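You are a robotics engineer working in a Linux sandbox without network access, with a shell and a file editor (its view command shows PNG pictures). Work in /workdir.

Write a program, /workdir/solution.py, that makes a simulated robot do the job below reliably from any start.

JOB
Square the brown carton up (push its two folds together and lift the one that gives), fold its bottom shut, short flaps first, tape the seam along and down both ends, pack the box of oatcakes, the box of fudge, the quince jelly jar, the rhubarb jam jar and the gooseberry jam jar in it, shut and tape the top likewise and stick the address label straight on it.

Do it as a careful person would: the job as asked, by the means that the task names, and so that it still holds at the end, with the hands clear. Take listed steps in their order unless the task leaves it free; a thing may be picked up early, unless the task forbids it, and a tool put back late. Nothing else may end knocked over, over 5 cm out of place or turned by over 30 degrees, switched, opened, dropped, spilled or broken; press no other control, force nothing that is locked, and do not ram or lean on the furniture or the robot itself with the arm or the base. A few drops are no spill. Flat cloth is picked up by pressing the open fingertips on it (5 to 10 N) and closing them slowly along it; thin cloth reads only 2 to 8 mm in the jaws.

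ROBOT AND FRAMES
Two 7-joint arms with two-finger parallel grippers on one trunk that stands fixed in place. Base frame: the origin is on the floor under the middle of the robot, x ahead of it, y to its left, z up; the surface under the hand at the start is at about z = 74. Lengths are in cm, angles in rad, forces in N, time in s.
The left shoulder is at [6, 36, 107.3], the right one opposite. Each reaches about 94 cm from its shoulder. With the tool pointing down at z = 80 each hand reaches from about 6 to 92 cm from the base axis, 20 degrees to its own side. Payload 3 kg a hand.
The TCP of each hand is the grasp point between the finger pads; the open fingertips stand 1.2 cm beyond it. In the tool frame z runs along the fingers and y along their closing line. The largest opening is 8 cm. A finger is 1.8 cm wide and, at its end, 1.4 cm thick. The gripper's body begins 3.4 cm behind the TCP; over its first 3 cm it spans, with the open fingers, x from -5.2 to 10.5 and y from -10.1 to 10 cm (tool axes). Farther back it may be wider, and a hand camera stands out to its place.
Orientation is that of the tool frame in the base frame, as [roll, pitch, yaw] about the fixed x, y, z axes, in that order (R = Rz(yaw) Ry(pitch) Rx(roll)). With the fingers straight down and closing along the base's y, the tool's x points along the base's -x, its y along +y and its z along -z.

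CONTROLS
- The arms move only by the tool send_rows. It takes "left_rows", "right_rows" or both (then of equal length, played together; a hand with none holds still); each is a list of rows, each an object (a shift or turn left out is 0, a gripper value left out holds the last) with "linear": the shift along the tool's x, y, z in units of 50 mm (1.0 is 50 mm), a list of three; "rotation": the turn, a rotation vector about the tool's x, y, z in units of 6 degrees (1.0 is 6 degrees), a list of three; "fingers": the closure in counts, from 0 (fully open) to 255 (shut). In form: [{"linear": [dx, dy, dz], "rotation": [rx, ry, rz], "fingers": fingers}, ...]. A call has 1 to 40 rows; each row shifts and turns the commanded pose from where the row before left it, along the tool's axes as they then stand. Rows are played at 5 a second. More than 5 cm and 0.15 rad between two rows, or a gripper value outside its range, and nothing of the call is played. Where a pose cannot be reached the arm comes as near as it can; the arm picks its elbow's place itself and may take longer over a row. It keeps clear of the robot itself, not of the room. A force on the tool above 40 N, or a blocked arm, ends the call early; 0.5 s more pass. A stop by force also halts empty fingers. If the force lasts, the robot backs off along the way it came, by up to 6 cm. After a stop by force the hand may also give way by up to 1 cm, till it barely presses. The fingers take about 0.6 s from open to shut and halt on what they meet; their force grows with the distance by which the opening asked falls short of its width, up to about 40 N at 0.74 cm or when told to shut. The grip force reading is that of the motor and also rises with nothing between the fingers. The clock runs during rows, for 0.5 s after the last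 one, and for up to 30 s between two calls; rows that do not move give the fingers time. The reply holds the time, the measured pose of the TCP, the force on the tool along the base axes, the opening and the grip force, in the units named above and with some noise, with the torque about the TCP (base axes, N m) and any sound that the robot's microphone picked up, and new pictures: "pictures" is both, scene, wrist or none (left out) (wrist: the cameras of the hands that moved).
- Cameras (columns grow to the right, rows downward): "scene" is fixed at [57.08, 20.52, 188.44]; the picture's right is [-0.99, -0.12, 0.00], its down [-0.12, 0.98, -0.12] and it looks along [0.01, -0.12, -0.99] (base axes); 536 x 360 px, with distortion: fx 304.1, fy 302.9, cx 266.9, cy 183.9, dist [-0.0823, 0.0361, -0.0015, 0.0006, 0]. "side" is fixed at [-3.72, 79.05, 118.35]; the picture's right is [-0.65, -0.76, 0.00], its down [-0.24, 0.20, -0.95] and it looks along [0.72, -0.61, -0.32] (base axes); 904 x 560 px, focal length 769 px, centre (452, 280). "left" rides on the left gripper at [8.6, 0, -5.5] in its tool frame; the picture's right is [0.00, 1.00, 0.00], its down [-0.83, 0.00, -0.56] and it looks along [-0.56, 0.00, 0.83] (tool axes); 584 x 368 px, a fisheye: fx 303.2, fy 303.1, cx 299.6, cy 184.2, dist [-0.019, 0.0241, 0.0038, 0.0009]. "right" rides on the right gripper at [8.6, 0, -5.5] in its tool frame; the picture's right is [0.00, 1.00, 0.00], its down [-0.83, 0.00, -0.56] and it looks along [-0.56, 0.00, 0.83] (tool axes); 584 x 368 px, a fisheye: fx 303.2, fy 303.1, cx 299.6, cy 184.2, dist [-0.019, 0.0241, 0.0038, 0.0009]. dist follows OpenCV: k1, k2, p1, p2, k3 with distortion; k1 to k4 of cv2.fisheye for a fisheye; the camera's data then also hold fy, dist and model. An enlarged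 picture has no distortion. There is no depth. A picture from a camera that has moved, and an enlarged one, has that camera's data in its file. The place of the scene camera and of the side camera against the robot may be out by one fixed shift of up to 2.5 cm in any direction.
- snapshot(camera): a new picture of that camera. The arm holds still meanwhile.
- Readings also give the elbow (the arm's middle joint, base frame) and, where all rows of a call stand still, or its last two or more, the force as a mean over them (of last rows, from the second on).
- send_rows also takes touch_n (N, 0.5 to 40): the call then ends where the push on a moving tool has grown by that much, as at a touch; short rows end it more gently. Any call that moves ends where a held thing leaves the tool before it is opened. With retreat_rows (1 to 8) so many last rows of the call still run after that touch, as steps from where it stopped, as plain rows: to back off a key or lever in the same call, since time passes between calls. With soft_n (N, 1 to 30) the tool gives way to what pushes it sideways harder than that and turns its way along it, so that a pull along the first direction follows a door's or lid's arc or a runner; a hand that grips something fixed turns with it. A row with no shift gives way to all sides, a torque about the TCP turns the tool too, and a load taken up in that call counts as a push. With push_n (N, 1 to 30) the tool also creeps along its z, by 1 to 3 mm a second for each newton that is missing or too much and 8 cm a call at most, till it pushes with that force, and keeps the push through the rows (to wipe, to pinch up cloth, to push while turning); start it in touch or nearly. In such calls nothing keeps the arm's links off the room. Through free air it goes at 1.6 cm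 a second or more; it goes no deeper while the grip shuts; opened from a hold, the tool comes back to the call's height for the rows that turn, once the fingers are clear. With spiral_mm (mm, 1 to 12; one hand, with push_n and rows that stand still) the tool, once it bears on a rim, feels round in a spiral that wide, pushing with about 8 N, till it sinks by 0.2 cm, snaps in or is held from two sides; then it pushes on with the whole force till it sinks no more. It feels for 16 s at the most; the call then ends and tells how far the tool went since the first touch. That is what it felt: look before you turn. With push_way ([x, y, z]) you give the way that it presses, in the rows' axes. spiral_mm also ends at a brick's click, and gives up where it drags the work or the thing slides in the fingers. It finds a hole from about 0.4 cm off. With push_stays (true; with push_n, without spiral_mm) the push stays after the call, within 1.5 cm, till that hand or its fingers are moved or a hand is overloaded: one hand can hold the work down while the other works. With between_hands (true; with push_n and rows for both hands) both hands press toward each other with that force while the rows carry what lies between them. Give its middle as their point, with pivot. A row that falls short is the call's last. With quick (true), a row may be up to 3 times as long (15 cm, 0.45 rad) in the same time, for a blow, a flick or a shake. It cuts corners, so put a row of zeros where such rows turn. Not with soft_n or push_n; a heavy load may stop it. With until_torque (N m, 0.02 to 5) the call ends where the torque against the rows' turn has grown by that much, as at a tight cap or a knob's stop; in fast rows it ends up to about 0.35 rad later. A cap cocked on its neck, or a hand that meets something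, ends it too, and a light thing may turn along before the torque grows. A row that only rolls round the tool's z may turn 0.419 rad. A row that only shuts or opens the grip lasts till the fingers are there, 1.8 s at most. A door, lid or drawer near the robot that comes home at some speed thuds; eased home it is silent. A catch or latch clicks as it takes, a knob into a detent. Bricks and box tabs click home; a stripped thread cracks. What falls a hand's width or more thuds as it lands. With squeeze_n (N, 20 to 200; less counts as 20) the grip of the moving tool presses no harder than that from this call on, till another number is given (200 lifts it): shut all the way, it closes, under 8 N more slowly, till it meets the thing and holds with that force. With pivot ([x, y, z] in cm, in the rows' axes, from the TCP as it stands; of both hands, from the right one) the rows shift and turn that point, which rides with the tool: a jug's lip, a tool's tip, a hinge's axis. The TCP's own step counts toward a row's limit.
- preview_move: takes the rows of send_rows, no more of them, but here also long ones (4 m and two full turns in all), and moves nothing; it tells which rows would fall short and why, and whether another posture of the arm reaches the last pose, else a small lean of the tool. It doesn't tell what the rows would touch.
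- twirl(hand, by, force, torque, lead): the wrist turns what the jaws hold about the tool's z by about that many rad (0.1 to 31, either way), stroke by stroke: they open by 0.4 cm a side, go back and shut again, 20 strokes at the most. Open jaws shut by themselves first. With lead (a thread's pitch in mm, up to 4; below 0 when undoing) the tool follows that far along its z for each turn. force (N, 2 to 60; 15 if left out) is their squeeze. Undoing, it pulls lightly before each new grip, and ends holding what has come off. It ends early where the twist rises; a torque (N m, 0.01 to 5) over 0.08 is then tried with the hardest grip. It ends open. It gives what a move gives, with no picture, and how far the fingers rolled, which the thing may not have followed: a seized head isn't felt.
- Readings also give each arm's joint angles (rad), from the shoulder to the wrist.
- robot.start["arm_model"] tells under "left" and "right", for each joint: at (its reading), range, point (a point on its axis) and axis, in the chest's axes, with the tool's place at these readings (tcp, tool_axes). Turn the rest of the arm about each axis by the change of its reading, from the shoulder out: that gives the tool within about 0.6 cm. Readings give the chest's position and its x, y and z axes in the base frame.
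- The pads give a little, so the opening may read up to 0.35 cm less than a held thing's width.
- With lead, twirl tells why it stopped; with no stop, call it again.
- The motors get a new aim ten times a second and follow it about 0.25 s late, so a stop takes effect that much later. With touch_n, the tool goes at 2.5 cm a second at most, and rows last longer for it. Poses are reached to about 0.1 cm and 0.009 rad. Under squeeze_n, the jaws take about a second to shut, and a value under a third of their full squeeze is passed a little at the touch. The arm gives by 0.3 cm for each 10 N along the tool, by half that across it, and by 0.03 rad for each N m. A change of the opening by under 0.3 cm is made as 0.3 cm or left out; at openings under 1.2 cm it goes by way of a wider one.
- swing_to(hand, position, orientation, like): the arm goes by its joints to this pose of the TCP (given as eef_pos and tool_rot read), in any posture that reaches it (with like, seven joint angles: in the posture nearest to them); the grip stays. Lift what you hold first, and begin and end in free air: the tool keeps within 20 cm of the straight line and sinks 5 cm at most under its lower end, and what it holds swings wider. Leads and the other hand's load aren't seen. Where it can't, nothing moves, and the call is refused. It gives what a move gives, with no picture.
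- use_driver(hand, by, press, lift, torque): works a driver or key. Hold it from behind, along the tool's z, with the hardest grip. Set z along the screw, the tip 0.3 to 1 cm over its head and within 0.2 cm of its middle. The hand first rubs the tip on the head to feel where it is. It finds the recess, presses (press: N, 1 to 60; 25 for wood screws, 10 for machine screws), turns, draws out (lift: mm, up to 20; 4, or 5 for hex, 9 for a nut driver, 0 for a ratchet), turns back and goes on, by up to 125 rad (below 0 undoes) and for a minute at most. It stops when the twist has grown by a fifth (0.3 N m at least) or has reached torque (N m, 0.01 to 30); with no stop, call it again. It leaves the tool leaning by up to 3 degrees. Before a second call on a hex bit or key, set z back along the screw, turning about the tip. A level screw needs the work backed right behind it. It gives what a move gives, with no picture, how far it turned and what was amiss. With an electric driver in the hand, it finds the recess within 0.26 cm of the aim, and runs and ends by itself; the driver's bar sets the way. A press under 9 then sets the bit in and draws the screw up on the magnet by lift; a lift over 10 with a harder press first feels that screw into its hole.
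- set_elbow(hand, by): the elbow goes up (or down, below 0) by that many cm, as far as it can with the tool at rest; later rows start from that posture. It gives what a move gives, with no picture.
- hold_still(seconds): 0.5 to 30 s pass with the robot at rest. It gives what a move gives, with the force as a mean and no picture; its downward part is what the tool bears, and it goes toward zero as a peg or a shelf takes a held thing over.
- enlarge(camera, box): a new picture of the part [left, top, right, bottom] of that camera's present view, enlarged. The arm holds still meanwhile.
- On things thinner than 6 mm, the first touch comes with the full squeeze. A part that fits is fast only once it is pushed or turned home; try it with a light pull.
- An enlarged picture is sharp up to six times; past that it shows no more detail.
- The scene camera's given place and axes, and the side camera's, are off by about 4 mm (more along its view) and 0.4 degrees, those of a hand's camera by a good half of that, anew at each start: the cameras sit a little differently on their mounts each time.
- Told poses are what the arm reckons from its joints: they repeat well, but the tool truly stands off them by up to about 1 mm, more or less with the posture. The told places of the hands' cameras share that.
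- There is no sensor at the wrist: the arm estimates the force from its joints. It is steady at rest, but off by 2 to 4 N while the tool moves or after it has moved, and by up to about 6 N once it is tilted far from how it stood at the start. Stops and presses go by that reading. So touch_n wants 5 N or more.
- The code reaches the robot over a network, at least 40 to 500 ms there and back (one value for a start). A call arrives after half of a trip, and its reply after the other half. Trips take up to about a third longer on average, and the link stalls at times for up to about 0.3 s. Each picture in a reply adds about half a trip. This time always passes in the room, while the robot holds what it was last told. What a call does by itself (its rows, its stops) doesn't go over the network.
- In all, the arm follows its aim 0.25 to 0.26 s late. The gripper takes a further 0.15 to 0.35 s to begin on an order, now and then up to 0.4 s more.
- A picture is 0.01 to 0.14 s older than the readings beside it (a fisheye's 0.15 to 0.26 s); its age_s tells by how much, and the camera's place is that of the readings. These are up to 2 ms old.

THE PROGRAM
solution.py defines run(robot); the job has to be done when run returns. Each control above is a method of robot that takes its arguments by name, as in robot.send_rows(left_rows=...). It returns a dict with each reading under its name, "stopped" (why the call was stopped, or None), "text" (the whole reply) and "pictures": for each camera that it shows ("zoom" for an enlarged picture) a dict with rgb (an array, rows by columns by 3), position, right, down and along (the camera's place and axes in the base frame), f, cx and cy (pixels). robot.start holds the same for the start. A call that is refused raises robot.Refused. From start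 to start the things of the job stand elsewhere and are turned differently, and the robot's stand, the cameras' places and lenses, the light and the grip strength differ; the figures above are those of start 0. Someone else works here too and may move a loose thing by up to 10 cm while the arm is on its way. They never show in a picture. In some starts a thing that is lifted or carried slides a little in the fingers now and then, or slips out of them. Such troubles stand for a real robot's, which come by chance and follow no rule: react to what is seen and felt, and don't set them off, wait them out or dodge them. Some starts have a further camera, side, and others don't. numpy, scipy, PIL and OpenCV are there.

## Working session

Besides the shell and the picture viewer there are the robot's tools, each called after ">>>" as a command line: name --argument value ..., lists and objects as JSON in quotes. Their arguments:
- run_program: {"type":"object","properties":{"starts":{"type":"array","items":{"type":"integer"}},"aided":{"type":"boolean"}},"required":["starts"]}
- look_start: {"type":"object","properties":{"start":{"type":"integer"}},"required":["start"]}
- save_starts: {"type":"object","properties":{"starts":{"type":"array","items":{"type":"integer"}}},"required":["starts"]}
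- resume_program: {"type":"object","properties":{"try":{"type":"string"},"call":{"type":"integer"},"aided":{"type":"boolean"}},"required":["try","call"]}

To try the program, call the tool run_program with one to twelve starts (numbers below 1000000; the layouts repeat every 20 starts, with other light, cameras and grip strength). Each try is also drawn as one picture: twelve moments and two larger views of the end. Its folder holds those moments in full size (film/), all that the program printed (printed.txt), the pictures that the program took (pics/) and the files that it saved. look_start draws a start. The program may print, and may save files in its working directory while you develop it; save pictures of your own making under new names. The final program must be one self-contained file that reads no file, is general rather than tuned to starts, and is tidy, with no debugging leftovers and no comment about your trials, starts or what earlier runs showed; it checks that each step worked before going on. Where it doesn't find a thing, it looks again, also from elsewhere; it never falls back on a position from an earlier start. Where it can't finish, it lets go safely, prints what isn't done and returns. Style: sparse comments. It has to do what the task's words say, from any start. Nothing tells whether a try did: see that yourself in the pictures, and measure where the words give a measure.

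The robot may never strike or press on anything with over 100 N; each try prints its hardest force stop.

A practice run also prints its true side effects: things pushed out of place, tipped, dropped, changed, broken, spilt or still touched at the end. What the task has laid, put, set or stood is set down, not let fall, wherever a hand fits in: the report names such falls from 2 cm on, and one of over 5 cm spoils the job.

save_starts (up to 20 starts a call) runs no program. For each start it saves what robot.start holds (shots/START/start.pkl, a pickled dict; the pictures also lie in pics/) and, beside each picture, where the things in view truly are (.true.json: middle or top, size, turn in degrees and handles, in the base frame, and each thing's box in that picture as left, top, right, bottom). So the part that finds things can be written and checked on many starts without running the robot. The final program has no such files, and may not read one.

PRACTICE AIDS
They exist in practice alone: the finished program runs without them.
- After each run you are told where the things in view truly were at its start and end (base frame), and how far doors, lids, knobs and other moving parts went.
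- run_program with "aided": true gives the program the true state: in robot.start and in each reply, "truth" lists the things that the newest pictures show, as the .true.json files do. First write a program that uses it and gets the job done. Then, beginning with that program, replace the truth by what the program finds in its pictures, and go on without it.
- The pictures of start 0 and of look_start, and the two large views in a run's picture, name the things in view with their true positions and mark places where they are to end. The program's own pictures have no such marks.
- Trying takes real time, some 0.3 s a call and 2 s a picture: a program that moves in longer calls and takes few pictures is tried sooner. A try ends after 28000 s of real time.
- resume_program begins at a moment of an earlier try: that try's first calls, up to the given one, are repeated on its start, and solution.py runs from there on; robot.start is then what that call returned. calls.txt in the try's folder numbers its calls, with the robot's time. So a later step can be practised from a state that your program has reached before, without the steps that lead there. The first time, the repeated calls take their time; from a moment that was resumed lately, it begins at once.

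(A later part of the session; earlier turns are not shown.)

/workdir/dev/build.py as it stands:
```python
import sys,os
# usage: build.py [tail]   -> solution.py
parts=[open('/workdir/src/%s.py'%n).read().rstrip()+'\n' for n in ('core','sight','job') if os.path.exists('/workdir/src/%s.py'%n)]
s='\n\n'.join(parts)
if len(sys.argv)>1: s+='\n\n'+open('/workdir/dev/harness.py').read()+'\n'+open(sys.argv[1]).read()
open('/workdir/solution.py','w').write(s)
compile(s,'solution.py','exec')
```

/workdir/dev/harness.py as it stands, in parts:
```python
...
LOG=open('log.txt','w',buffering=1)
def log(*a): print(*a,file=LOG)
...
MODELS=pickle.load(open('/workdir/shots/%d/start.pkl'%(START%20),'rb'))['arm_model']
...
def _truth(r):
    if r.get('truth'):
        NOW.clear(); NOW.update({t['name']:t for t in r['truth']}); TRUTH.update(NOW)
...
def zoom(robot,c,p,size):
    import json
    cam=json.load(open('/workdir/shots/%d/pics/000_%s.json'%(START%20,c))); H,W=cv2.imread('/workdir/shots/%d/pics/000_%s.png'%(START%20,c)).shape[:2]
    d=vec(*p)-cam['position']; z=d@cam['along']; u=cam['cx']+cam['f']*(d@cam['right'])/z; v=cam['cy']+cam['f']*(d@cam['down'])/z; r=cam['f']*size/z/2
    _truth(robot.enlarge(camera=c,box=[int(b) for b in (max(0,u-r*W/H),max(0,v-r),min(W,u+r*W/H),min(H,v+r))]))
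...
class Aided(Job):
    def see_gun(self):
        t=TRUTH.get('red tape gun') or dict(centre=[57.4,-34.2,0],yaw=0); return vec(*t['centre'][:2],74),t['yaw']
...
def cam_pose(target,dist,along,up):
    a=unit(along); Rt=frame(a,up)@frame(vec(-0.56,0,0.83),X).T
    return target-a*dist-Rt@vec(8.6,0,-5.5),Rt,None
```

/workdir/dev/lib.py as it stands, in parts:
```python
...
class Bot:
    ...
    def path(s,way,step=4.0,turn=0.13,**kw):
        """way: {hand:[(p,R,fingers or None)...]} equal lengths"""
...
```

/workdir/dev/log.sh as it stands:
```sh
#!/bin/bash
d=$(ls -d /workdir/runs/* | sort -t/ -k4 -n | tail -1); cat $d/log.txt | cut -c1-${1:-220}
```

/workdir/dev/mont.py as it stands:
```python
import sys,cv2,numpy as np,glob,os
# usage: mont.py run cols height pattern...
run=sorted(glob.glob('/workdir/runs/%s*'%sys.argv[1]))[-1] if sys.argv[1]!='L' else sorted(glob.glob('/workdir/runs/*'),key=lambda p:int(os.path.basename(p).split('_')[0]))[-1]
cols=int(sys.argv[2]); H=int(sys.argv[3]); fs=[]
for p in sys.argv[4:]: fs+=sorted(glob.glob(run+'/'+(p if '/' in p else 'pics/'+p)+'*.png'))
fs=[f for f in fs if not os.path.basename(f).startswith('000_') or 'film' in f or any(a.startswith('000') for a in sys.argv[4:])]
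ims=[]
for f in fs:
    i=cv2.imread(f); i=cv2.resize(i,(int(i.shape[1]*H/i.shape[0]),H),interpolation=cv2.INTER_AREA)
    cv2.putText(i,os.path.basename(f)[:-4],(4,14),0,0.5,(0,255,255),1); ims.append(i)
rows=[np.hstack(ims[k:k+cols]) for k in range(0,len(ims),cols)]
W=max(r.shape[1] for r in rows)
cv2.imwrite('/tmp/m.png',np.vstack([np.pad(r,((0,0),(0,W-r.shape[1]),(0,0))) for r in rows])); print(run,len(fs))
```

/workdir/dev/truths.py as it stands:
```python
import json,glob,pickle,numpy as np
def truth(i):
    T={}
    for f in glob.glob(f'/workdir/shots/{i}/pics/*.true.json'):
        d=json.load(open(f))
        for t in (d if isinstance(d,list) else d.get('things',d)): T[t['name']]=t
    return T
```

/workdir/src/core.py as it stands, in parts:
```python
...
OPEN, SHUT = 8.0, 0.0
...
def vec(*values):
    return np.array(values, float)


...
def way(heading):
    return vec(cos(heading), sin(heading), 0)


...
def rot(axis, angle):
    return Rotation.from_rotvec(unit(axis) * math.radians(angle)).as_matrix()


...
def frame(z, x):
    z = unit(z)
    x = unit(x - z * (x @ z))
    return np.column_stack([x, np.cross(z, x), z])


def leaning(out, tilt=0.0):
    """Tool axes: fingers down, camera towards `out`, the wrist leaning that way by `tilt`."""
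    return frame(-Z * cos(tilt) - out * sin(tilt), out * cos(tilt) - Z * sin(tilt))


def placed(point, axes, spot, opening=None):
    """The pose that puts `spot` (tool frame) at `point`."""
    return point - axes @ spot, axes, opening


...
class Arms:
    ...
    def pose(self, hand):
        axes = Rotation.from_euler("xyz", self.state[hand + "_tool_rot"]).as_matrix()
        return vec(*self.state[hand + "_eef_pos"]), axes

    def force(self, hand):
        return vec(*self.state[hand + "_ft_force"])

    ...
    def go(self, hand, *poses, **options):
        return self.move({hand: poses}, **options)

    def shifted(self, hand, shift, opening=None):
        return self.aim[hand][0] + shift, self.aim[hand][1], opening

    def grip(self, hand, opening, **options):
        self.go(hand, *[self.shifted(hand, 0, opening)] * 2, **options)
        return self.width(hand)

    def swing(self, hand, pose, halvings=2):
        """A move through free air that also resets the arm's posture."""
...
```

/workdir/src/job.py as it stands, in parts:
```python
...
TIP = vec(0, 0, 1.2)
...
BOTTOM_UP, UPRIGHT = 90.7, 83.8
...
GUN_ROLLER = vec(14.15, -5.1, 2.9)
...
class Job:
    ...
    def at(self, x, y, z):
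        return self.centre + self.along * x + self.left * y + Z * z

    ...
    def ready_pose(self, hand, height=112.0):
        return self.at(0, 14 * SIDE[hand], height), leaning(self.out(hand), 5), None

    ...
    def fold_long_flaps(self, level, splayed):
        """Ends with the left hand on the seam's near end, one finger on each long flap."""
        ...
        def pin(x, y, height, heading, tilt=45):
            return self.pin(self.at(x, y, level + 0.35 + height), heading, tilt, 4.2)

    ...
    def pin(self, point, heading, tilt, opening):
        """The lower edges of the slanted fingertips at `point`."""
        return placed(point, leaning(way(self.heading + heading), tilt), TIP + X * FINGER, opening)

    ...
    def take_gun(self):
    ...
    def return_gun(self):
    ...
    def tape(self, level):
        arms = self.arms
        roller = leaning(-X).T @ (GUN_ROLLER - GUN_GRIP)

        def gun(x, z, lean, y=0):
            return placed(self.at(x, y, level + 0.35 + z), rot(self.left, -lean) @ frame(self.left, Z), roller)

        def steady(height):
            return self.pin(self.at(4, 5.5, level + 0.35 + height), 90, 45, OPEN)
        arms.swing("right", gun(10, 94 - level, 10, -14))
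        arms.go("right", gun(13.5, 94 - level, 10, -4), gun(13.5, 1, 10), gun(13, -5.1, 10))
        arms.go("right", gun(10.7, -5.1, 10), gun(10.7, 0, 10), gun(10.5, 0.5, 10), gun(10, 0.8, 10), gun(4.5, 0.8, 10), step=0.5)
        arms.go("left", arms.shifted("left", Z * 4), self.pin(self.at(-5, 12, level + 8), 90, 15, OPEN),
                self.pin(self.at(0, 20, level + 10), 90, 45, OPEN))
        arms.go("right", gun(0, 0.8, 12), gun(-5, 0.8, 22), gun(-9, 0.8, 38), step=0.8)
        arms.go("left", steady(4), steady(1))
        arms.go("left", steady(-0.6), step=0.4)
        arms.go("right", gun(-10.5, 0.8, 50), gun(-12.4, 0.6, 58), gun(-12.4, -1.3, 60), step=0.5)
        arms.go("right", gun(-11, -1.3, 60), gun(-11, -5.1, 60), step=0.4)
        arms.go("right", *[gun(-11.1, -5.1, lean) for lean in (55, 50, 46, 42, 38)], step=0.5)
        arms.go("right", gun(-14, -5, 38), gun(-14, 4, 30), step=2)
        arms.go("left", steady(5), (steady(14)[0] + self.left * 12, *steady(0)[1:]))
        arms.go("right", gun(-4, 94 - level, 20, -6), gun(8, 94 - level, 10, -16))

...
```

```bash
cd /workdir; for d in $(ls -d runs/* | tail -4); do echo $d; grep -v "changed by as much" $d/log.txt | cut -c1-330; done
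```

```text
runs/047_start10
{'name': 'red tape gun', 'centre': [57.5, -34.3, 76.9], 'size': [30.7, 12.5, 5.8], 'yaw': 0.0, 'tilt': 0, 'foot_top_z': [74.0, 79.8], 'handles': [[48.1, -36.0, 76.9]]} {'name': 'address label', 'centre': [55.2, -48.4, 81.5], 'size': [7.6, 11.4, 0.0], 'yaw': -92.0, 'tilt': 0, 'foot_top_z': [81.4, 81.6]}
0 (array([-4. ,  1.7,  1.3]), 0, 2.18, 42.9, [-0.24, 0.23, -0.03]) (array([-3.9,  1.8,  1.4]), 90, 2.18, 43.7, [0.01, 0.21, -0.42]) (array([-3.9,  1.8,  1.3]), 0, 2.18, 43.2, [-0.35, 0.1, -0.04])
   [57.6, -34.1, 76.9]
1 (array([-4. ,  1.8,  1.4]), 1, 2.18, 43.1, [-0.39, 0.32, 0.07]) (array([-4. ,  1.7,  1.4]), 90, 2.18, 43.3, [-0.05, 0.33, -0.3]) (array([-4. ,  1.8,  1.3]), 0, 2.18, 43.3, [-0.1, 0.11, -0.13])
return_gun:346 t=45 R[ 53.7 -35.8  80.2] F[-2  0  0] w0.0 | [50.5, -1.3, 74.2] -94.0/0 Bw=178 stopped in row 7 (right hand): the held thing left the tool; the commanded pose is now the measured one
FAILED ll last):
  File "solution.py", line 496, in run
    try: trial(robot)
         ~~~~~^^^^^^^
  File "solution.py", line 528, in trial
    j.return_gun(); log('  ',NOW.get('red tape gun',{}).get('centre'))
    ~~~~~~~~~~~~^^
  File "solution.py", line 346, in return_gun
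    arms.go("right", (grip + Z * 2, axes, None))
    ~~~~~~~^^^^^^^^^^^^^^^^^^^^^^^^^^^^^^^^^^^^^
  File "solution.py", line 177, in go
    return self.move({hand: poses}, **options)
           ~~~~~~~~~^^^^^^^^^^^^^^^^^^^^^^^^^^
  File "solution.py", line 167, in move
    raise Trouble(reply["stopped"])
<run_path>.Trouble: stopped in row 7 (right hand): the held thing left the tool; the commanded pose is now the measured one

runs/047_start14
{'name': 'red tape gun', 'centre': [47.5, -29.3, 76.9], 'size': [30.7, 12.5, 5.8], 'yaw': 0.0, 'tilt': 0, 'foot_top_z': [74.0, 79.8], 'handles': [[38.1, -31.0, 76.9]]} {'name': 'address label', 'centre': [48.9, -44.3, 81.5], 'size': [7.6, 11.4, 0.0], 'yaw': -90.0, 'tilt': 0, 'foot_top_z': [81.4, 81.6]}
0 (array([-4. ,  1.7,  1.3]), 1, 2.19, 33.8, [-0.05, 0.26, 0.05]) (array([-4. ,  1.7,  1.3]), 90, 2.19, 33.0, [-0.28, 0.5, -0.21]) (array([-4. ,  1.7,  1.3]), 0, 2.19, 33.7, [-0.03, 0.42, 0.02])
   [47.5, -29.2, 76.9]
1 (array([-4.1,  1.7,  1.4]), 1, 2.19, 32.8, [-0.09, 0.25, 0.0]) (array([-4.1,  1.7,  1.4]), 90, 2.19, 32.9, [-0.35, 0.54, -0.15]) (array([-4.1,  1.8,  1.4]), 1, 2.19, 32.8, [-0.17, 0.3, -0.02])
   [47.6, -29.1, 76.9]
2 (array([-4.1,  1.7,  1.3]), 0, 2.19, 33.1, [-0.26, 0.25, 0.03]) (array([-4.1,  1.7,  1.3]), 90, 2.19, 32.7, [-0.26, 0.53, -0.12]) (array([-4. ,  1.7,  1.3]), 0, 2.19, 33.6, [-0.23, 0.22, 0.08])
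   [47.9, -29.1, 76.9]
3 (array([-4. ,  1.8,  1.3]), 1, 2.19, 33.6, [-0.16, 0.35, 0.01]) (array([-3.9,  1.7,  1.3]), 90, 2.19, 32.5, [-0.3, 0.6, -0.15]) (array([-3.9,  1.7,  1.4]), 0, 2.19, 33.2, [-0.1, 0.33, -0.11])
   [48.1, -28.9, 76.9]
4 (array([-4. ,  1.7,  1.4]), 1, 2.19, 33.0, [-0.12, 0.24, -0.13]) (array([-4.1,  1.7,  1.4]), 90, 2.19, 33.1, [-0.26, 0.47, -0.02]) (array([-4. ,  1.7,  1.4]), 0, 2.19, 33.3, [-0.2, 0.14, 0.02])
   [48.3, -28.8, 76.9]
runs/047_start15
{'name': 'red tape gun', 'centre': [53.0, -30.9, 76.9], 'size': [30.7, 12.5, 5.8], 'yaw': -3.0, 'tilt': 0, 'foot_top_z': [74.0, 79.8], 'handles': [[43.6, -32.1, 76.9]]} {'name': 'address label', 'centre': [53.6, -46.0, 81.5], 'size': [7.6, 11.4, 0.0], 'yaw': -87.0, 'tilt': 0, 'foot_top_z': [81.4, 81.6]}
0 (array([-4. ,  1.6,  1.4]), 1, 2.2, 39.0, [-0.19, 0.07, -0.04]) (array([-4. ,  1.7,  1.3]), 90, 2.2, 39.1, [-0.08, 0.07, 0.08]) (array([-4. ,  1.7,  1.4]), 0, 2.2, 38.6, [-0.04, 0.15, -0.09])
   [53.2, -30.8, 76.9]
1 (array([-3.9,  1.7,  1.5]), 1, 2.2, 39.1, [-0.12, 0.22, -0.13]) (array([-4.1,  1.7,  1.3]), 90, 2.2, 38.1, [0.02, -0.07, -0.02]) (array([-4.1,  1.7,  1.7]), 4, 2.2, 38.6, [-0.14, 0.1, -0.01])
   [53.5, -30.7, 76.9]
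2 (array([-4.1,  1.7,  1.4]), 1, 2.2, 39.3, [-0.07, 0.18, -0.16]) (array([-4.1,  1.7,  1.3]), 90, 2.2, 38.9, [-0.01, -0.01, 0.04]) (array([-4.1,  1.7,  1.4]), 0, 2.2, 39.2, [-0.05, 0.26, -0.07])
   [53.7, -30.7, 76.9]
take_gun:340 t=93 R[ 49.6 -32.1  87.6] F[-1  0 -1] w0.0 stopped in row 4 (right hand): the held thing left the tool; the commanded pose is now the measured one
FAILED ceback (most recent call last):
  File "solution.py", line 496, in run
    try: trial(robot)
         ~~~~~^^^^^^^
  File "solution.py", line 524, in trial
    j.take_gun(); s=[inhand()]
    ~~~~~~~~~~^^
  File "solution.py", line 340, in take_gun
    arms.go("right", arms.shifted("right", Z * 30), step=3)
    ~~~~~~~^^^^^^^^^^^^^^^^^^^^^^^^^^^^^^^^^^^^^^^^^^^^^^^^
  File "solution.py", line 177, in go
    return self.move({hand: poses}, **options)
           ~~~~~~~~~^^^^^^^^^^^^^^^^^^^^^^^^^^
  File "solution.py", line 167, in move
    raise Trouble(reply["stopped"])
<run_path>.Trouble: stopped in row 4 (right hand): the held thing left the tool; the commanded pose is now the measured one

runs/047_start3
{'name': 'red tape gun', 'centre': [64.9, -35.1, 76.9], 'size': [30.7, 12.5, 5.8], 'yaw': 0.0, 'tilt': 0, 'foot_top_z': [74.0, 79.8], 'handles': [[55.5, -36.9, 76.9]]} {'name': 'address label', 'centre': [62.1, -49.6, 81.5], 'size': [7.6, 11.4, 0.0], 'yaw': -103.0, 'tilt': 0, 'foot_top_z': [81.4, 81.6]}
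0 (array([-4. ,  1.8,  1.4]), 1, 2.18, 42.0, [-0.06, 0.2, 0.03]) (array([-3.9,  1.8,  1.4]), 90, 2.18, 41.4, [-0.06, 0.02, 0.07]) (array([-3.9,  1.8,  1.4]), 0, 2.18, 42.6, [-0.11, 0.51, -0.18])
   [65.0, -34.9, 76.9]
1 (array([-4.1,  1.7,  1.3]), 1, 2.18, 42.1, [0.07, 0.34, 0.16]) (array([-4. ,  1.7,  1.4]), 90, 2.18, 41.6, [-0.11, 0.24, 0.07]) (array([-4. ,  1.8,  1.3]), 0, 2.18, 41.7, [-0.17, 0.27, 0.1])
   [65.2, -34.8, 76.9]
2 (array([-4. ,  1.8,  1.4]), 1, 2.18, 41.8, [0.15, 0.34, 0.2]) (array([-3.9,  1.8,  1.3]), 90, 2.18, 41.7, [-0.07, 0.13, 0.17]) (array([-3.9,  1.8,  1.6]), 3, 2.18, 41.9, [-0.22, 0.21, -0.1])
   [65.4, -34.6, 76.9]
3 (array([-4. ,  1.7,  1.5]), 1, 2.18, 41.7, [0.12, 0.31, 0.14]) (array([-4. ,  1.7,  1.5]), 90, 2.18, 42.2, [-0.01, 0.12, -0.01]) (array([-4.1,  1.8,  1.5]), 0, 2.18, 41.7, [-0.13, 0.5, 0.15])
   [65.5, -34.4, 76.9]
4 (array([-4. ,  1.7,  1.4]), 1, 2.18, 42.2, [-0.08, 0.51, -0.03]) (array([-4.1,  1.8,  1.4]), 90, 2.18, 41.8, [-0.24, 0.14, 0.06]) (array([-4. ,  1.8,  1.4]), 1, 2.18, 42.3, [-0.04, 0.34, -0.12])
   [65.7, -34.1, 76.9]
```

```bash
cd /workdir; cat > /tmp/t.py <<'E'
def trial(robot):
    global GUN_GRIP
    j=Aided(robot,MODELS); a=j.arms; j.centre=vec(52,3,0); VERBOSE[0]=False
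    a.swing('right',(vec(45,-25,112),leaning(-X))); _truth(robot.snapshot(camera='right')); _truth(robot.snapshot(camera='scene'))
    def inhand():
        t=NOW.get('red tape gun')
        if not t: return None
        p,R=a.pose('right'); return '%s/%d'%(np.round(R.T@(vec(*t['centre'])-p),1),t['tilt'])
    p,h=j.see_gun(); g=p+rot(Z,h)@GUN_GRIP; R=leaning(-way(h))
    a.go('right',(g+Z*5,R,4.8)); a.go('right',(g,R,4.8),step=1); a.grip('right',0); a.go('right',(g+Z*.3+Y*4.5,R,None),(g+Y*4.5,R,None),step=1); a.grip('right',4.8); a.go('right',a.shifted('right',Z*25))
    log(NOW.get('label feeder'))
    GUN_GRIP=vec(-4,-1.6,2.6)
    for k in range(8):
        j.take_gun(); s=[inhand()]
        if k==0: robot.snapshot(camera='right')
        p,R=a.aim['right']
        a.swing('right',(vec(58,-16,112),rot(Y,-10)@frame(Y,Z))); s.append(inhand())
        if k==0: robot.snapshot(camera='right')
        a.swing('right',(p,R)); s.append(inhand()); log(k,*s)
        j.return_gun()
E
python3 dev/build.py /tmp/t.py
```

```text
(no output)
```

>>> run_program --starts '[10,15]' --aided true

```text
start 10: the program ran to its end; ended at 117 s after 64 calls; force stops 0; side effects: none; picture: runs/048_start10/film.png
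truly, at the start (base frame, cm): brown carton middle [50.5, -1.3, 74.2], turned -94.0 degrees; box of oatcakes middle [65.4, 41.2, 77.4], turned -73.0 degrees; brown carton inside top [46.3, -1.0, 81.3], turned -94.0 degrees; box of fudge middle [59.1, 31.9, 77.1], turned -73.0 degrees; quince jelly jar middle [46.0, 37.8, 77.5], turned -73.0 degrees; rhubarb jam jar middle [49.7, 29.5, 77.5], turned -73.0 degrees; gooseberry jam jar middle [54.6, 40.5, 77.5], turned -73.0 degrees; address label middle [55.2, -48.4, 81.5], turned -92.0 degrees; preserves tray middle [56.4, 36.4, 74.5], turned -73.0 degrees; brown carton left bottom flap middle [42.7, 2.3, 74.8], turned to 0.0 degrees (shut 90.0, open 0.0); brown carton front bottom flap middle [42.1, -0.7, 74.2], turned to 0.0 degrees (shut 90.0, open 0.0); brown carton back bottom flap middle [41.1, -14.6, 75.1], turned to 0.0 degrees (shut 90.0, open 0.0); brown carton left wall middle [50.7, 1.7, 74.8], turned to 2.0 degrees (shut 90.0, open 0.0); brown carton back wall middle [49.5, -15.2, 75.1], turned to 178.0 degrees (shut 90.0, open 0.0); brown carton right bottom flap middle [41.3, -17.7, 74.4], turned to -0.0 degrees (shut 90.0, open 0.0); brown carton left top flap middle [58.6, 1.1, 74.8], turned to 0.0 degrees (shut 90.0, open 0.0)
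truly, at the end (base frame, cm): brown carton middle [49.1, -0.1, 74.2], turned -85.0 degrees; box of oatcakes middle [65.4, 41.2, 77.4], turned -73.0 degrees; brown carton inside top [44.9, -0.5, 81.4], turned -85.0 degrees; box of fudge middle [59.1, 31.9, 77.1], turned -73.0 degrees; quince jelly jar middle [46.0, 37.8, 77.5], turned -73.0 degrees; rhubarb jam jar middle [49.7, 29.5, 77.5], turned -73.0 degrees; gooseberry jam jar middle [54.6, 40.5, 77.5], turned -73.0 degrees; address label middle [55.2, -48.4, 81.5], turned -92.0 degrees; red tape gun middle [56.2, -31.4, 76.9], turned -3.0 degrees; brown carton right wall middle [50.5, -17.1, 74.4], turned to 2.0 degrees (shut 90.0, open 0.0); brown carton right top flap middle [58.5, -16.4, 74.4], turned to -0.1 degrees (shut 90.0, open 0.0); label feeder middle [57.7, -48.5, 77.7], turned -92.0 degrees; brown carton back wall middle [50.3, -14.1, 75.1], turned to 178.0 degrees (shut 90.0, open 0.0); brown carton right bottom flap middle [42.6, -17.7, 74.4], turned to 0.0 degrees (shut 90.0, open 0.0); brown carton back top flap middle [58.6, -13.4, 75.0], turned to 0.6 degrees (shut 90.0, open 0.0); brown carton back bottom flap middle [41.9, -14.8, 75.1], turned to 0.0 degrees (shut 90.0, open 0.0)
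truly, parts that move: brown carton left bottom flap turns from 90 (shut) to 0 (open) degrees: 0 at the start, 0 to 0 on the way, 0 at the end; brown carton front bottom flap turns from 90 (shut) to 0 (open) degrees: 0 at the start, 0 to 0 on the way, 0 at the end; brown carton back bottom flap turns from 90 (shut) to 0 (open) degrees: 0 at the start, 0 to 0 on the way, 0 at the end; brown carton left wall turns from 90 (shut) to 0 (open) degrees: 2 at the start, 2 to 2 on the way, 2 at the end; brown carton back wall turns from 90 (shut) to 0 (open) degrees: 178 at the start, 178 to 178 on the way, 178 at the end; brown carton right bottom flap turns from 90 (shut) to 0 (open) degrees: -0 at the start, -0 to -0 on the way, 0 at the end; brown carton left top flap turns from 90 (shut) to 0 (open) degrees: 0 at the start, 0 to 0 on the way, 0 at the end; brown carton back top flap turns from 90 (shut) to 0 (open) degrees: 0 at the start, 0 to 0.6 on the way, 0.6 at the end

start 15: the program ran to its end; ended at 63 s after 32 calls; force stops 0; side effects: none; picture: runs/048_start15/film.png
truly, at the start (base frame, cm): brown carton middle [47.3, 6.9, 74.2], turned -103.0 degrees; box of oatcakes middle [63.6, 35.4, 77.4], turned -122.0 degrees; brown carton inside top [43.2, 7.8, 81.3], turned -103.0 degrees; box of fudge middle [52.5, 34.1, 77.1], turned -122.0 degrees; quince jelly jar middle [48.4, 47.8, 77.5], turned -122.0 degrees; rhubarb jam jar middle [44.5, 39.6, 77.5], turned -122.0 degrees; gooseberry jam jar middle [56.0, 43.0, 77.5], turned -122.0 degrees; address label middle [53.6, -46.0, 81.5], turned -87.0 degrees; carton leaflet middle [80.5, -3.3, 87.3], turned -90.0 degrees; brown carton front top flap middle [55.5, 4.9, 74.2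], turned to 0.0 degrees (shut 90.0, open 0.0); brown carton back top flap middle [52.2, -8.7, 75.1], turned to 0.0 degrees (shut 90.0, open 0.0); brown carton left top flap middle [55.8, 8.0, 74.8], turned to 0.0 degrees (shut 90.0, open 0.0); brown carton back wall middle [44.1, -6.7, 75.1], turned to 178.0 degrees (shut 90.0, open 0.0); brown carton left wall middle [48.0, 9.8, 74.8], turned to 2.0 degrees (shut 90.0, open 0.0); preserves tray middle [54.1, 38.9, 74.5], turned -122.0 degrees; red tape gun middle [53.0, -30.9, 76.9], turned -3.0 degrees
truly, at the end (base frame, cm): brown carton middle [47.3, 6.9, 74.2], turned -103.0 degrees; box of oatcakes middle [63.6, 35.4, 77.4], turned -122.0 degrees; brown carton inside top [43.2, 7.8, 81.3], turned -103.0 degrees; box of fudge middle [52.5, 34.1, 77.1], turned -122.0 degrees; quince jelly jar middle [48.4, 47.8, 77.5], turned -122.0 degrees; rhubarb jam jar middle [44.5, 39.6, 77.5], turned -122.0 degrees; gooseberry jam jar middle [56.0, 43.0, 77.5], turned -122.0 degrees; address label middle [53.6, -46.0, 81.5], turned -87.0 degrees; red tape gun middle [55.7, -31.9, 78.6], turned 16.0 degrees; brown carton right top flap middle [51.1, -11.5, 74.4], turned to -0.0 degrees (shut 90.0, open 0.0); brown carton right wall middle [43.4, -9.7, 74.4], turned to 2.0 degrees (shut 90.0, open 0.0); label feeder middle [56.2, -45.9, 77.7], turned -87.0 degrees; brown carton back top flap middle [52.2, -8.7, 75.1], turned to 0.0 degrees (shut 90.0, open 0.0); brown carton back wall middle [44.1, -6.7, 75.1], turned to 178.0 degrees (shut 90.0, open 0.0); brown carton right bottom flap middle [35.6, -7.8, 74.4], turned to -0.0 degrees (shut 90.0, open 0.0); brown carton back bottom flap middle [35.9, -4.8, 75.1],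 turned to 0.0 degrees (shut 90.0, open 0.0)
truly, parts that move: brown carton front top flap turns from 90 (shut) to 0 (open) degrees: 0 at the start, 0 to 0 on the way, 0 at the end; brown carton back top flap turns from 90 (shut) to 0 (open) degrees: 0 at the start, 0 to 0 on the way, 0 at the end; brown carton left top flap turns from 90 (shut) to 0 (open) degrees: 0 at the start, 0 to 0 on the way, 0 at the end; brown carton back wall turns from 90 (shut) to 0 (open) degrees: 178 at the start, 178 to 178 on the way, 178 at the end; brown carton left wall turns from 90 (shut) to 0 (open) degrees: 2 at the start, 2 to 2 on the way, 2 at the end; brown carton right bottom flap turns from 90 (shut) to 0 (open) degrees: -0 at the start, -0 to -0 on the way, -0 at the end; brown carton back bottom flap turns from 90 (shut) to 0 (open) degrees: 0 at the start, 0 to 0 on the way, 0 at the end; brown carton right wall turns from 90 (shut) to 0 (open) degrees: 2 at the start, 2 to 2 on the way, 2 at the end
```

```bash
cd /workdir; for d in $(ls -d runs/* | tail -2); do echo $d; grep -v "changed by as much" $d/log.txt | grep -v '^   \|^  File' | cut -c1-230; done; ls runs/048_start15/pics | head -20
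```

```text
runs/048_start10
{'name': 'label feeder', 'centre': [57.7, -48.5, 77.7], 'size': [12.0, 11.8, 7.5], 'yaw': -92.0, 'tilt': 0, 'foot_top_z': [74.0, 81.5]}
0 [-4.   1.8 -0.3]/1 [-3.9  1.7 -0.2]/90 [-4.   1.8 -0.2]/0
1 [-4.   1.7 -0.4]/1 [-4.   1.7 -0.3]/90 [-4.   1.8 -0.3]/1
2 [-4.   1.8 -0.3]/1 [-4.   1.7 -0.2]/91 [-4.   1.8 -0.3]/1
3 [-4.   1.8 -0.3]/1 [-3.9  1.8 -0.2]/90 [-4.   1.7 -0.3]/1
take_gun:340 t=117 R[ 53.4 -30.6  88. ] F[-1  0 -1] w0.0 | [49.1, -0.1, 74.2] -85.0/0 Bw=178 stopped in row 4 (right hand): the held thing left the tool; the commanded pose is now the measured one
FAILED ceback (most recent call last):
<run_path>.Trouble: stopped in row 4 (right hand): the held thing left the tool; the commanded pose is now the measured one

runs/048_start15
{'name': 'label feeder', 'centre': [56.2, -45.9, 77.7], 'size': [12.0, 11.8, 7.5], 'yaw': -87.0, 'tilt': 0, 'foot_top_z': [74.0, 81.5]}
0 [-3.9  1.7 -0.2]/0 [-3.9  1.7 -0.3]/90 [-3.8  1.7 -0.2]/0
1 [-4.   1.7 -0.2]/0 [-4.1  1.8 -0.3]/90 [-4.   1.6 -0.2]/0
return_gun:346 t=63 R[ 49.1 -27.4  82.4] F[-2  0  0] w0.0 heard: thud stopped in row 7 (right hand): the held thing left the tool; the commanded pose is now the measured one
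FAILED Traceback (most recent call last):
<run_path>.Trouble: stopped in row 7 (right hand): the held thing left the tool; the commanded pose is now the measured one

000_left.json
000_left.png
000_right.json
000_right.png
000_scene.json
000_scene.png
000_side.json
000_side.png
002_right.json
002_right.png
003_scene.json
003_scene.png
018_right.json
018_right.png
021_right.json
021_right.png
```

```bash
cd /workdir
python3 dev/mont.py 048_start15 3 330 '018_right' '021_right' 'film/11'; ls runs/048_start15/ runs/048_start15/film; cat > /tmp/t.py <<'E'
def trial(robot):
    j=Aided(robot,MODELS); j.centre=vec(49.7,1.1,0); j.heading=-.5; a=j.arms; self=j; level=UPRIGHT
    VERBOSE[0]=False
    _truth(robot.snapshot(camera='scene'))
    j.fold_long_flaps(UPRIGHT,True); j.take_gun()
    roller = leaning(-X).T @ (GUN_ROLLER - GUN_GRIP)
    def gun(x, z, lean, y=0): return placed(self.at(x, y, level + 0.35 + z), rot(self.left, -lean) @ frame(self.left, Z), roller)
    def steady(height): return self.pin(self.at(4, 5.5, level + 0.35 + height), 90, 45, OPEN)
    def st(*v):
        n=len(a.sounds); _log=globals()['log']; globals()['log']=lambda *x:None
        a.go('right',gun(*v),step=.5); globals()['log']=_log
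        print(v,[s[7:] for s in a.sounds[n:]] or '',np.round(a.force('right')).astype(int),end='; ',file=LOG)
    a.swing("right", gun(10, 94 - level, 10, -14))
    a.go("right", gun(13.5, 94 - level, 10, -4), gun(13.5, 1, 10), gun(13, -4.4, 10))
    for x in (12,11.6,11.2,10.7): st(x,-4.4,10)
    for z in (-4,-3.6,-3.2,-2.8,-2.4,-2,-1.6,-1.2,-.8,-.4,0): st(10.7,z,10)
    st(10.5,.5,10)
    for x in (10,9.3,8.6,7.9,7.2,6.5,5.8,5.1,4.5): st(x,.8,10)
    log()
    a.go("left", a.shifted("left", Z * 4), self.pin(self.at(-5, 12, level + 8), 90, 15, OPEN),self.pin(self.at(0, 20, level + 10), 90, 45, OPEN))
    a.go("right", gun(0, 0.8, 12), gun(-5, 0.8, 22), gun(-9, 0.8, 38), step=0.8)
    a.go("left", steady(4), steady(1)); a.go("left", steady(-0.6), step=0.4)
    for v in ((-10.5,.8,50),(-12.4,.6,58),(-12.4,-1.3,60),(-11,-1.3,60)): st(*v)
    for z in (-1.7,-2.1,-2.5,-2.9,-3.3,-3.7,-4.1,-4.4): st(-11,z,60)
    for l in (56,52,49,46,43,40,38): st(-11.1,-4.4,l)
    st(-14,-4.4,38); log()
    zoom(robot,'side',j.at(-10,0,79),14)
    a.go("right", gun(-14, 4, 30), step=2)
    a.go("left", steady(5), (steady(14)[0] + self.left * 12, *steady(0)[1:]))
    a.go("right", gun(-4, 94 - level, 20, -6), gun(8, 94 - level, 10, -16)); j.return_gun()
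    a.swing('right',cam_pose(j.at(10.3,0,79),26,vec(-.45,.35,-.8),X)); robot.enlarge(camera='right',box=[200,110,400,250])
    a.swing('right',j.ready_pose('right'))
    zoom(robot,'side',j.at(-10,0,79),14)
E
python3 dev/build.py /tmp/t.py
```

```text
/workdir/runs/048_start15 3
runs/048_start15/:
calls.txt
film
film.png
log.txt
pics
printed.txt
solution.py

runs/048_start15/film:
00_0s.png
01_3s.png
02_9s.png
03_15s.png
04_21s.png
05_30s.png
06_36s.png
07_43s.png
08_49s.png
09_57s.png
10_63s.png
11_63s.png
```

View /tmp/m.png

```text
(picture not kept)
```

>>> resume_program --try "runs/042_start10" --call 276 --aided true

```text
start 10: the program ran to its end; ended at 601 s after 81 calls; force stops 0; side effects: none; picture: runs/049_start10/film.png
truly, at the start (base frame, cm): brown carton middle [50.5, -1.3, 74.2], turned -94.0 degrees; box of oatcakes middle [65.4, 41.2, 77.4], turned -73.0 degrees; brown carton inside top [46.3, -1.0, 81.3], turned -94.0 degrees; box of fudge middle [59.1, 31.9, 77.1], turned -73.0 degrees; quince jelly jar middle [46.0, 37.8, 77.5], turned -73.0 degrees; rhubarb jam jar middle [49.7, 29.5, 77.5], turned -73.0 degrees; gooseberry jam jar middle [54.6, 40.5, 77.5], turned -73.0 degrees; address label middle [55.2, -48.4, 81.5], turned -92.0 degrees; preserves tray middle [56.4, 36.4, 74.5], turned -73.0 degrees; brown carton left bottom flap middle [42.7, 2.3, 74.8], turned to 0.0 degrees (shut 90.0, open 0.0); brown carton front bottom flap middle [42.1, -0.7, 74.2], turned to 0.0 degrees (shut 90.0, open 0.0); brown carton back bottom flap middle [41.1, -14.6, 75.1], turned to 0.0 degrees (shut 90.0, open 0.0); brown carton left wall middle [50.7, 1.7, 74.8], turned to 2.0 degrees (shut 90.0, open 0.0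); brown carton back wall middle [49.5, -15.2, 75.1], turned to 178.0 degrees (shut 90.0, open 0.0); brown carton right bottom flap middle [41.3, -17.7, 74.4], turned to -0.0 degrees (shut 90.0, open 0.0); brown carton left top flap middle [58.6, 1.1, 74.8], turned to 0.0 degrees (shut 90.0, open 0.0)
truly, at the end (base frame, cm): brown carton middle [49.6, 8.5, 79.0], turned 0.0 degrees; box of oatcakes middle [45.4, -3.4, 77.7], turned 177.0 degrees; box of fudge middle [59.1, 29.6, 77.1], turned -73.0 degrees; quince jelly jar middle [55.1, 3.0, 77.8], turned -71.0 degrees; rhubarb jam jar middle [49.8, 2.9, 77.4], turned -71.0 degrees; gooseberry jam jar middle [44.1, 2.9, 77.8], turned -70.0 degrees; address label middle [55.2, -48.4, 81.5], turned -92.0 degrees; brown carton front top flap middle [49.6, 5.0, 83.8], turned to 89.7 degrees (shut 90.0, open 0.0); brown carton right top flap middle [56.6, 1.2, 83.4], turned to 89.7 degrees (shut 90.0, open 0.0); brown carton left top flap middle [43.4, 1.5, 83.4], turned to 89.7 degrees (shut 90.0, open 0.0); brown carton back top flap middle [50.3, -2.3, 83.8], turned to 89.8 degrees (shut 90.0, open 0.0); brown carton right wall middle [60.2, 1.4, 79.0], turned to 87.4 degrees (shut 90.0, open 0.0); brown carton front bottom flap middle [49.6, 5.0, 74.2], turned to 90.0 degrees (shut 90.0, open 0.0); brown carton left wall middle [39.8, 1.3, 79.0], turned to 87.3 degrees (shut 90.0, open 0.0); brown carton right bottom flap middle [56.6, 1.2, 74.5], turned to 89.7 degrees (shut 90.0, open 0.0); preserves tray middle [56.5, 36.3, 74.5], turned -73.0 degrees
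truly, parts that move: brown carton left bottom flap turns from 90 (shut) to 0 (open) degrees: 0 at the start, 0 to 89.7 on the way, 89.7 at the end; brown carton front bottom flap turns from 90 (shut) to 0 (open) degrees: 0 at the start, 0 to 90 on the way, 90 at the end; brown carton back bottom flap turns from 90 (shut) to 0 (open) degrees: 0 at the start, 0 to 90 on the way, 90 at the end; brown carton left wall turns from 90 (shut) to 0 (open) degrees: 2 at the start, 2 to 87.4 on the way, 87.3 at the end; brown carton back wall turns from 90 (shut) to 0 (open) degrees: 178 at the start, 92.6 to 178 on the way, 92.6 at the end; brown carton right bottom flap turns from 90 (shut) to 0 (open) degrees: -0 at the start, -0 to 89.7 on the way, 89.7 at the end; brown carton left top flap turns from 90 (shut) to 0 (open) degrees: 0 at the start, 0 to 89.7 on the way, 89.7 at the end; brown carton front top flap turns from 90 (shut) to 0 (open) degrees: -69.2 at the start, -69.2 to 89.7 on the way, 89.7 at the end
```

```bash
cd /workdir && dev/log.sh 2000
```

```text
(12, -4.4, 10)  [-1  0 -6]; (11.6, -4.4, 10)  [ 1  0 -6]; (11.2, -4.4, 10) ['rip'] [ 3 -1 -6]; (10.7, -4.4, 10)  [ 6  0 -6]; (10.7, -4, 10) ['rip'] [ 4 -1 -6]; (10.7, -3.6, 10)  [ 4 -1 -7]; (10.7, -3.2, 10)  [ 4  0 -7]; (10.7, -2.8, 10)  [ 5 -1 -8]; (10.7, -2.4, 10)  [ 6 -1 -9]; (10.7, -2, 10) ['rip'] [ 5 -1 -8]; (10.7, -1.6, 10)  [ 4 -1 -7]; (10.7, -1.2, 10)  [ 3 -2 -8]; (10.7, -0.8, 10)  [ 3  0 -5]; (10.7, -0.4, 10)  [ 4 -1 -6]; (10.7, 0, 10) ['rip'] [ 1 -1 -5]; (10.5, 0.5, 10)  [ 0 -1 -5]; (10, 0.8, 10)  [ 6 -1 -5]; (9.3, 0.8, 10)  [ 3 -1  3]; (8.6, 0.8, 10)  [ 2 -1  3]; (7.9, 0.8, 10)  [ 2 -3  3]; (7.2, 0.8, 10) ['rip'] [ 1 -1  2]; (6.5, 0.8, 10)  [ 2 -1  2]; (5.8, 0.8, 10) ['rip'] [ 2 -1  3]; (5.1, 0.8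, 10)  [2 0 4]; (4.5, 0.8, 10)  [0 0 4]; 
trial:535 t=550 R[ 32.4  -0.  101.5] F[ 1 -1 -2] w2.2 heard: rip, rip, rip, rip, rip
(-10.5, 0.8, 50)  [-1  0 -1]; (-12.4, 0.6, 58)  [ 0  0 -6]; (-12.4, -1.3, 60)  [-1 -2 -4]; (-11, -1.3, 60) ['rip'] [-8  0 -6]; (-11, -1.7, 60)  [-8 -2 -5]; (-11, -2.1, 60) ['rip'] [-6 -1 -2]; (-11, -2.5, 60)  [-6 -1 -3]; (-11, -2.9, 60)  [-8  1 -4]; (-11, -3.3, 60)  [-7  0 -4]; (-11, -3.7, 60)  [-7 -3 -4]; (-11, -4.1, 60) ['rip'] [-7 -1 -4]; (-11, -4.4, 60)  [-6 -2 -5]; (-11.1, -4.4, 56)  [-5  0 -7]; (-11.1, -4.4, 52)  [-6 -1 -6]; (-11.1, -4.4, 49)  [-6 -1 -7]; (-11.1, -4.4, 46)  [-7 -1 -6]; (-11.1, -4.4, 43) ['snap'] [-7 -2 -7]; (-11.1, -4.4, 40)  [-11   1  -5]; (-11.1, -4.4, 38)  [-11  -3  -6]; (-14, -4.4, 38)  [ 1 -1 -6]; 
return_gun:347 t=590 R[ 53.7 -35.6  78.2] F[-2 -1 -5] w2.2 stopped in row 7 (right hand): the force on the tool changed by as much as was asked; the commanded pose now lies on the row's line, as far along as t
```

```bash
cd /workdir
sed -i 's/-5\.1, 10)/-4.5, 10)/g; s/-5\.1, 60)/-4.5, 60)/; s/-11\.1, -5\.1, lean) for lean in (55, 50, 46, 42, 38)/-11.1, -4.5, lean) for lean in (55, 50, 46, 43, 40)/; s/gun(-14, -5, 38)/gun(-14, -4.5, 40)/' src/job.py; grep -n "4\.5, " src/job.py | head; tail -1 runs/049_start10/calls.txt; python3 - <<'E'
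import sys; sys.path.insert(0,'dev')
from truths import *
T=truth(10); print(T['address label']); print([k for k in T]); print(T.get('goal of gooseberry jam jar'))
E
cat > /tmp/t.py <<'E'
def trial(robot):
    j=Aided(robot,MODELS); j.centre=vec(49.9,1.35,0); j.heading=0; a=j.arms
    C=vec(55.2,-48.4,81.5); u=way(-2); 
    def hand(p,u,pitch,w=None):
        left=np.cross(Z,u); return placed(p,rot(left,pitch-90)@leaning(-left),TIP,w)
    def lab(): 
        t=NOW.get('address label'); log('   label',t and (t['centre'],t['yaw'],t['tilt'],t['foot_top_z'],t['size']))
    P=C-u*4.2+Z*.1
    a.swing('right',hand(P-u*4+Z*24,u,45)); robot.snapshot(camera='right')
    a.go('right',hand(P-u*3+Z*3,u,45,3)); a.go('right',hand(P-u*1.5,u,45,3),hand(P,u,45,3),step=.7); zoom(robot,'side',P,16)
    a.grip('right',0); zoom(robot,'side',P,16); lab()
    for d in (1.5,4,8,12):
        a.go('right',hand(P-u*d*.8+Z*d*.8,u,45),step=.5); lab()
        if d in (4,12): zoom(robot,'side',P+Z*d*.4,22)
    a.go('right',hand(P-u*10+Z*18,u,45)); 
    a.go('right',hand(j.at(-4.2,-3,98),j.along,45)); zoom(robot,'side',j.at(0,-3,92),24); lab(); robot.snapshot(camera='right')
E
python3 dev/build.py /tmp/t.py
```

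```text
157:        arms.go("right", gun(13.5, 94 - level, 10, -4), gun(13.5, 1, 10), gun(13, -4.5, 10))
158:        arms.go("right", gun(10.7, -4.5, 10), gun(10.7, 0, 10), gun(10.5, 0.5, 10), gun(10, 0.8, 10), gun(4.5, 0.8, 10), step=0.5)
165:        arms.go("right", gun(-11, -1.3, 60), gun(-11, -4.5, 60), step=0.4)
166:        arms.go("right", *[gun(-11.1, -4.5, lean) for lean in (55, 50, 46, 43, 40)], step=0.5)
167:        arms.go("right", gun(-14, -4.5, 40), gun(-14, 4, 30), step=2)
357 600.8 s enlarge
{'name': 'address label', 'centre': [55.2, -48.4, 81.5], 'size': [7.6, 11.4, 0.0], 'yaw': -92.0, 'tilt': 0, 'foot_top_z': [81.4, 81.6]}
['brown carton', 'box of oatcakes', 'brown carton inside', 'box of fudge', 'quince jelly jar', 'rhubarb jam jar', 'gooseberry jam jar', 'address label', 'preserves tray', 'brown carton left bottom flap', 'brown carton front bottom flap', 'brown carton back bottom flap', 'brown carton left wall', 'brown carton back wall', 'brown carton right bottom flap', 'brown carton left top flap']
None
```

>>> resume_program --try "runs/049_start10" --call 357 --aided true

```text
start 10: the program ran to its end; ended at 625 s after 17 calls; force stops 0; side effects: parcel label is still touched; picture: runs/050_start10/film.png
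truly, at the start (base frame, cm): brown carton middle [50.5, -1.3, 74.2], turned -94.0 degrees; box of oatcakes middle [65.4, 41.2, 77.4], turned -73.0 degrees; brown carton inside top [46.3, -1.0, 81.3], turned -94.0 degrees; box of fudge middle [59.1, 31.9, 77.1], turned -73.0 degrees; quince jelly jar middle [46.0, 37.8, 77.5], turned -73.0 degrees; rhubarb jam jar middle [49.7, 29.5, 77.5], turned -73.0 degrees; gooseberry jam jar middle [54.6, 40.5, 77.5], turned -73.0 degrees; address label middle [55.2, -48.4, 81.5], turned -92.0 degrees; preserves tray middle [56.4, 36.4, 74.5], turned -73.0 degrees; brown carton left bottom flap middle [42.7, 2.3, 74.8], turned to 0.0 degrees (shut 90.0, open 0.0); brown carton front bottom flap middle [42.1, -0.7, 74.2], turned to 0.0 degrees (shut 90.0, open 0.0); brown carton back bottom flap middle [41.1, -14.6, 75.1], turned to 0.0 degrees (shut 90.0, open 0.0); brown carton left wall middle [50.7, 1.7, 74.8], turned to 2.0 degrees (shut 90.0, open 0.0); brown carton back wall middle [49.5, -15.2, 75.1], turned to 178.0 degrees (shut 90.0, open 0.0); brown carton right bottom flap middle [41.3, -17.7, 74.4], turned to -0.0 degrees (shut 90.0, open 0.0); brown carton left top flap middle [58.6, 1.1, 74.8], turned to 0.0 degrees (shut 90.0, open 0.0)
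truly, at the end (base frame, cm): brown carton middle [49.6, 8.5, 79.0], turned 0.0 degrees; box of oatcakes middle [45.4, -3.4, 77.7], turned 177.0 degrees; box of fudge middle [59.1, 29.6, 77.1], turned -73.0 degrees; quince jelly jar middle [55.1, 3.0, 77.8], turned -71.0 degrees; rhubarb jam jar middle [49.8, 2.9, 77.4], turned -71.0 degrees; gooseberry jam jar middle [44.1, 2.9, 77.8], turned -70.0 degrees; address label middle [48.7, -1.6, 94.1], turned -90.0 degrees; brown carton left top flap middle [43.4, 1.5, 83.4], turned to 89.7 degrees (shut 90.0, open 0.0); brown carton back top flap middle [50.3, -2.3, 83.8], turned to 89.8 degrees (shut 90.0, open 0.0); brown carton front top flap middle [49.6, 5.0, 83.8], turned to 89.7 degrees (shut 90.0, open 0.0); brown carton right top flap middle [56.6, 1.2, 83.4], turned to 89.7 degrees (shut 90.0, open 0.0); brown carton left wall middle [39.8, 1.3, 79.0], turned to 87.3 degrees (shut 90.0, open 0.0); brown carton back wall middle [50.3, -5.8, 79.0], turned to 92.6 degrees (shut 90.0, open 0.0); brown carton left bottom flap middle [43.4, 1.5, 74.5], turned to 89.7 degrees (shut 90.0, open 0.0); brown carton right wall middle [60.2, 1.4, 79.0], turned to 87.4 degrees (shut 90.0, open 0.0); brown carton back bottom flap middle [50.3, -2.3, 74.2], turned to 90.0 degrees (shut 90.0, open 0.0)
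truly, parts that move: brown carton left bottom flap turns from 90 (shut) to 0 (open) degrees: 0 at the start, 0 to 89.7 on the way, 89.7 at the end; brown carton front bottom flap turns from 90 (shut) to 0 (open) degrees: 0 at the start, 0 to 90 on the way, 90 at the end; brown carton back bottom flap turns from 90 (shut) to 0 (open) degrees: 0 at the start, 0 to 90 on the way, 90 at the end; brown carton left wall turns from 90 (shut) to 0 (open) degrees: 2 at the start, 2 to 87.4 on the way, 87.3 at the end; brown carton back wall turns from 90 (shut) to 0 (open) degrees: 178 at the start, 92.6 to 178 on the way, 92.6 at the end; brown carton right bottom flap turns from 90 (shut) to 0 (open) degrees: -0 at the start, -0 to 89.7 on the way, 89.7 at the end; brown carton left top flap turns from 90 (shut) to 0 (open) degrees: 0 at the start, 0 to 89.7 on the way, 89.7 at the end; brown carton front top flap turns from 90 (shut) to 0 (open) degrees: -69.2 at the start, -69.2 to 89.7 on the way, 89.7 at the end
```

```bash
cd /workdir && dev/log.sh 220; python3 dev/mont.py L 4 280 '*zoom' '*right'
```

```text
trial:523 t=605 R[ 46.1 -48.1 106.4] F[ 0  0 -1] w4.8 | [49.6, 8.5, 79.0] 0.0/90 bt=90 ft=90 lt=90 rt=90
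trial:524 t=608 R[ 47.2 -48.   85.4] F[ 0 -1  0] w3.0 j7:-0.01 q3=1.8
trial:524 t=610 R[ 50.2 -48.2  82.4] F[ 0 -1 -2] w3.0 q3=1.9
trial:525 t=612 R[ 50.1 -48.2  83.2] F[-1 -1 18] w0.5 q3=1.9
   label ([55.4, -48.4, 82.3], -92.0, 0, [81.5, 83.1], [7.6, 11.4, 0.0])
trial:527 t=613 R[ 49.3 -48.1  84. ] F[ 9  0 10] w0.1 q3=1.8
   label ([53.9, -48.3, 83.9], -92.0, 41, [81.5, 86.3], [7.6, 11.4, 0.0])
trial:527 t=615 R[ 47.  -48.1  85.6] F[ 0 -1 -2] w0.0 q3=1.8
   label ([52.3, -48.3, 83.5], -92.0, 17, [81.5, 85.4], [7.6, 11.4, 0.0])
trial:527 t=617 R[ 43.8 -47.9  88.8] F[ 0  0 -3] w0.0 j4:0.11 q3=1.6
   label ([48.4, -48.1, 85.1], -92.0, 39, [81.5, 88.7], [7.6, 11.4, 0.0])
trial:527 t=620 R[ 40.7 -47.8  92. ] F[ 1 -1 -1] w0.0 j4:0.00 q3=1.4
   label ([44.3, -48.0, 87.2], -92.0, 55, [82.7, 91.8], [7.6, 11.4, 0.0])
trial:529 t=621 R[ 40.3 -47.8 100.4] F[ 0 -2 -3] w0.0 j4:0.00
trial:530 t=624 R[45.1 -1.6 98.8] F[-1 -2 -2] w0.0 j6:0.07 q3=2.3
   label ([48.7, -1.6, 94.1], -90.0, 55, [89.6, 98.6], [7.6, 11.4, 0.0])
/workdir/runs/050_start10 8
```

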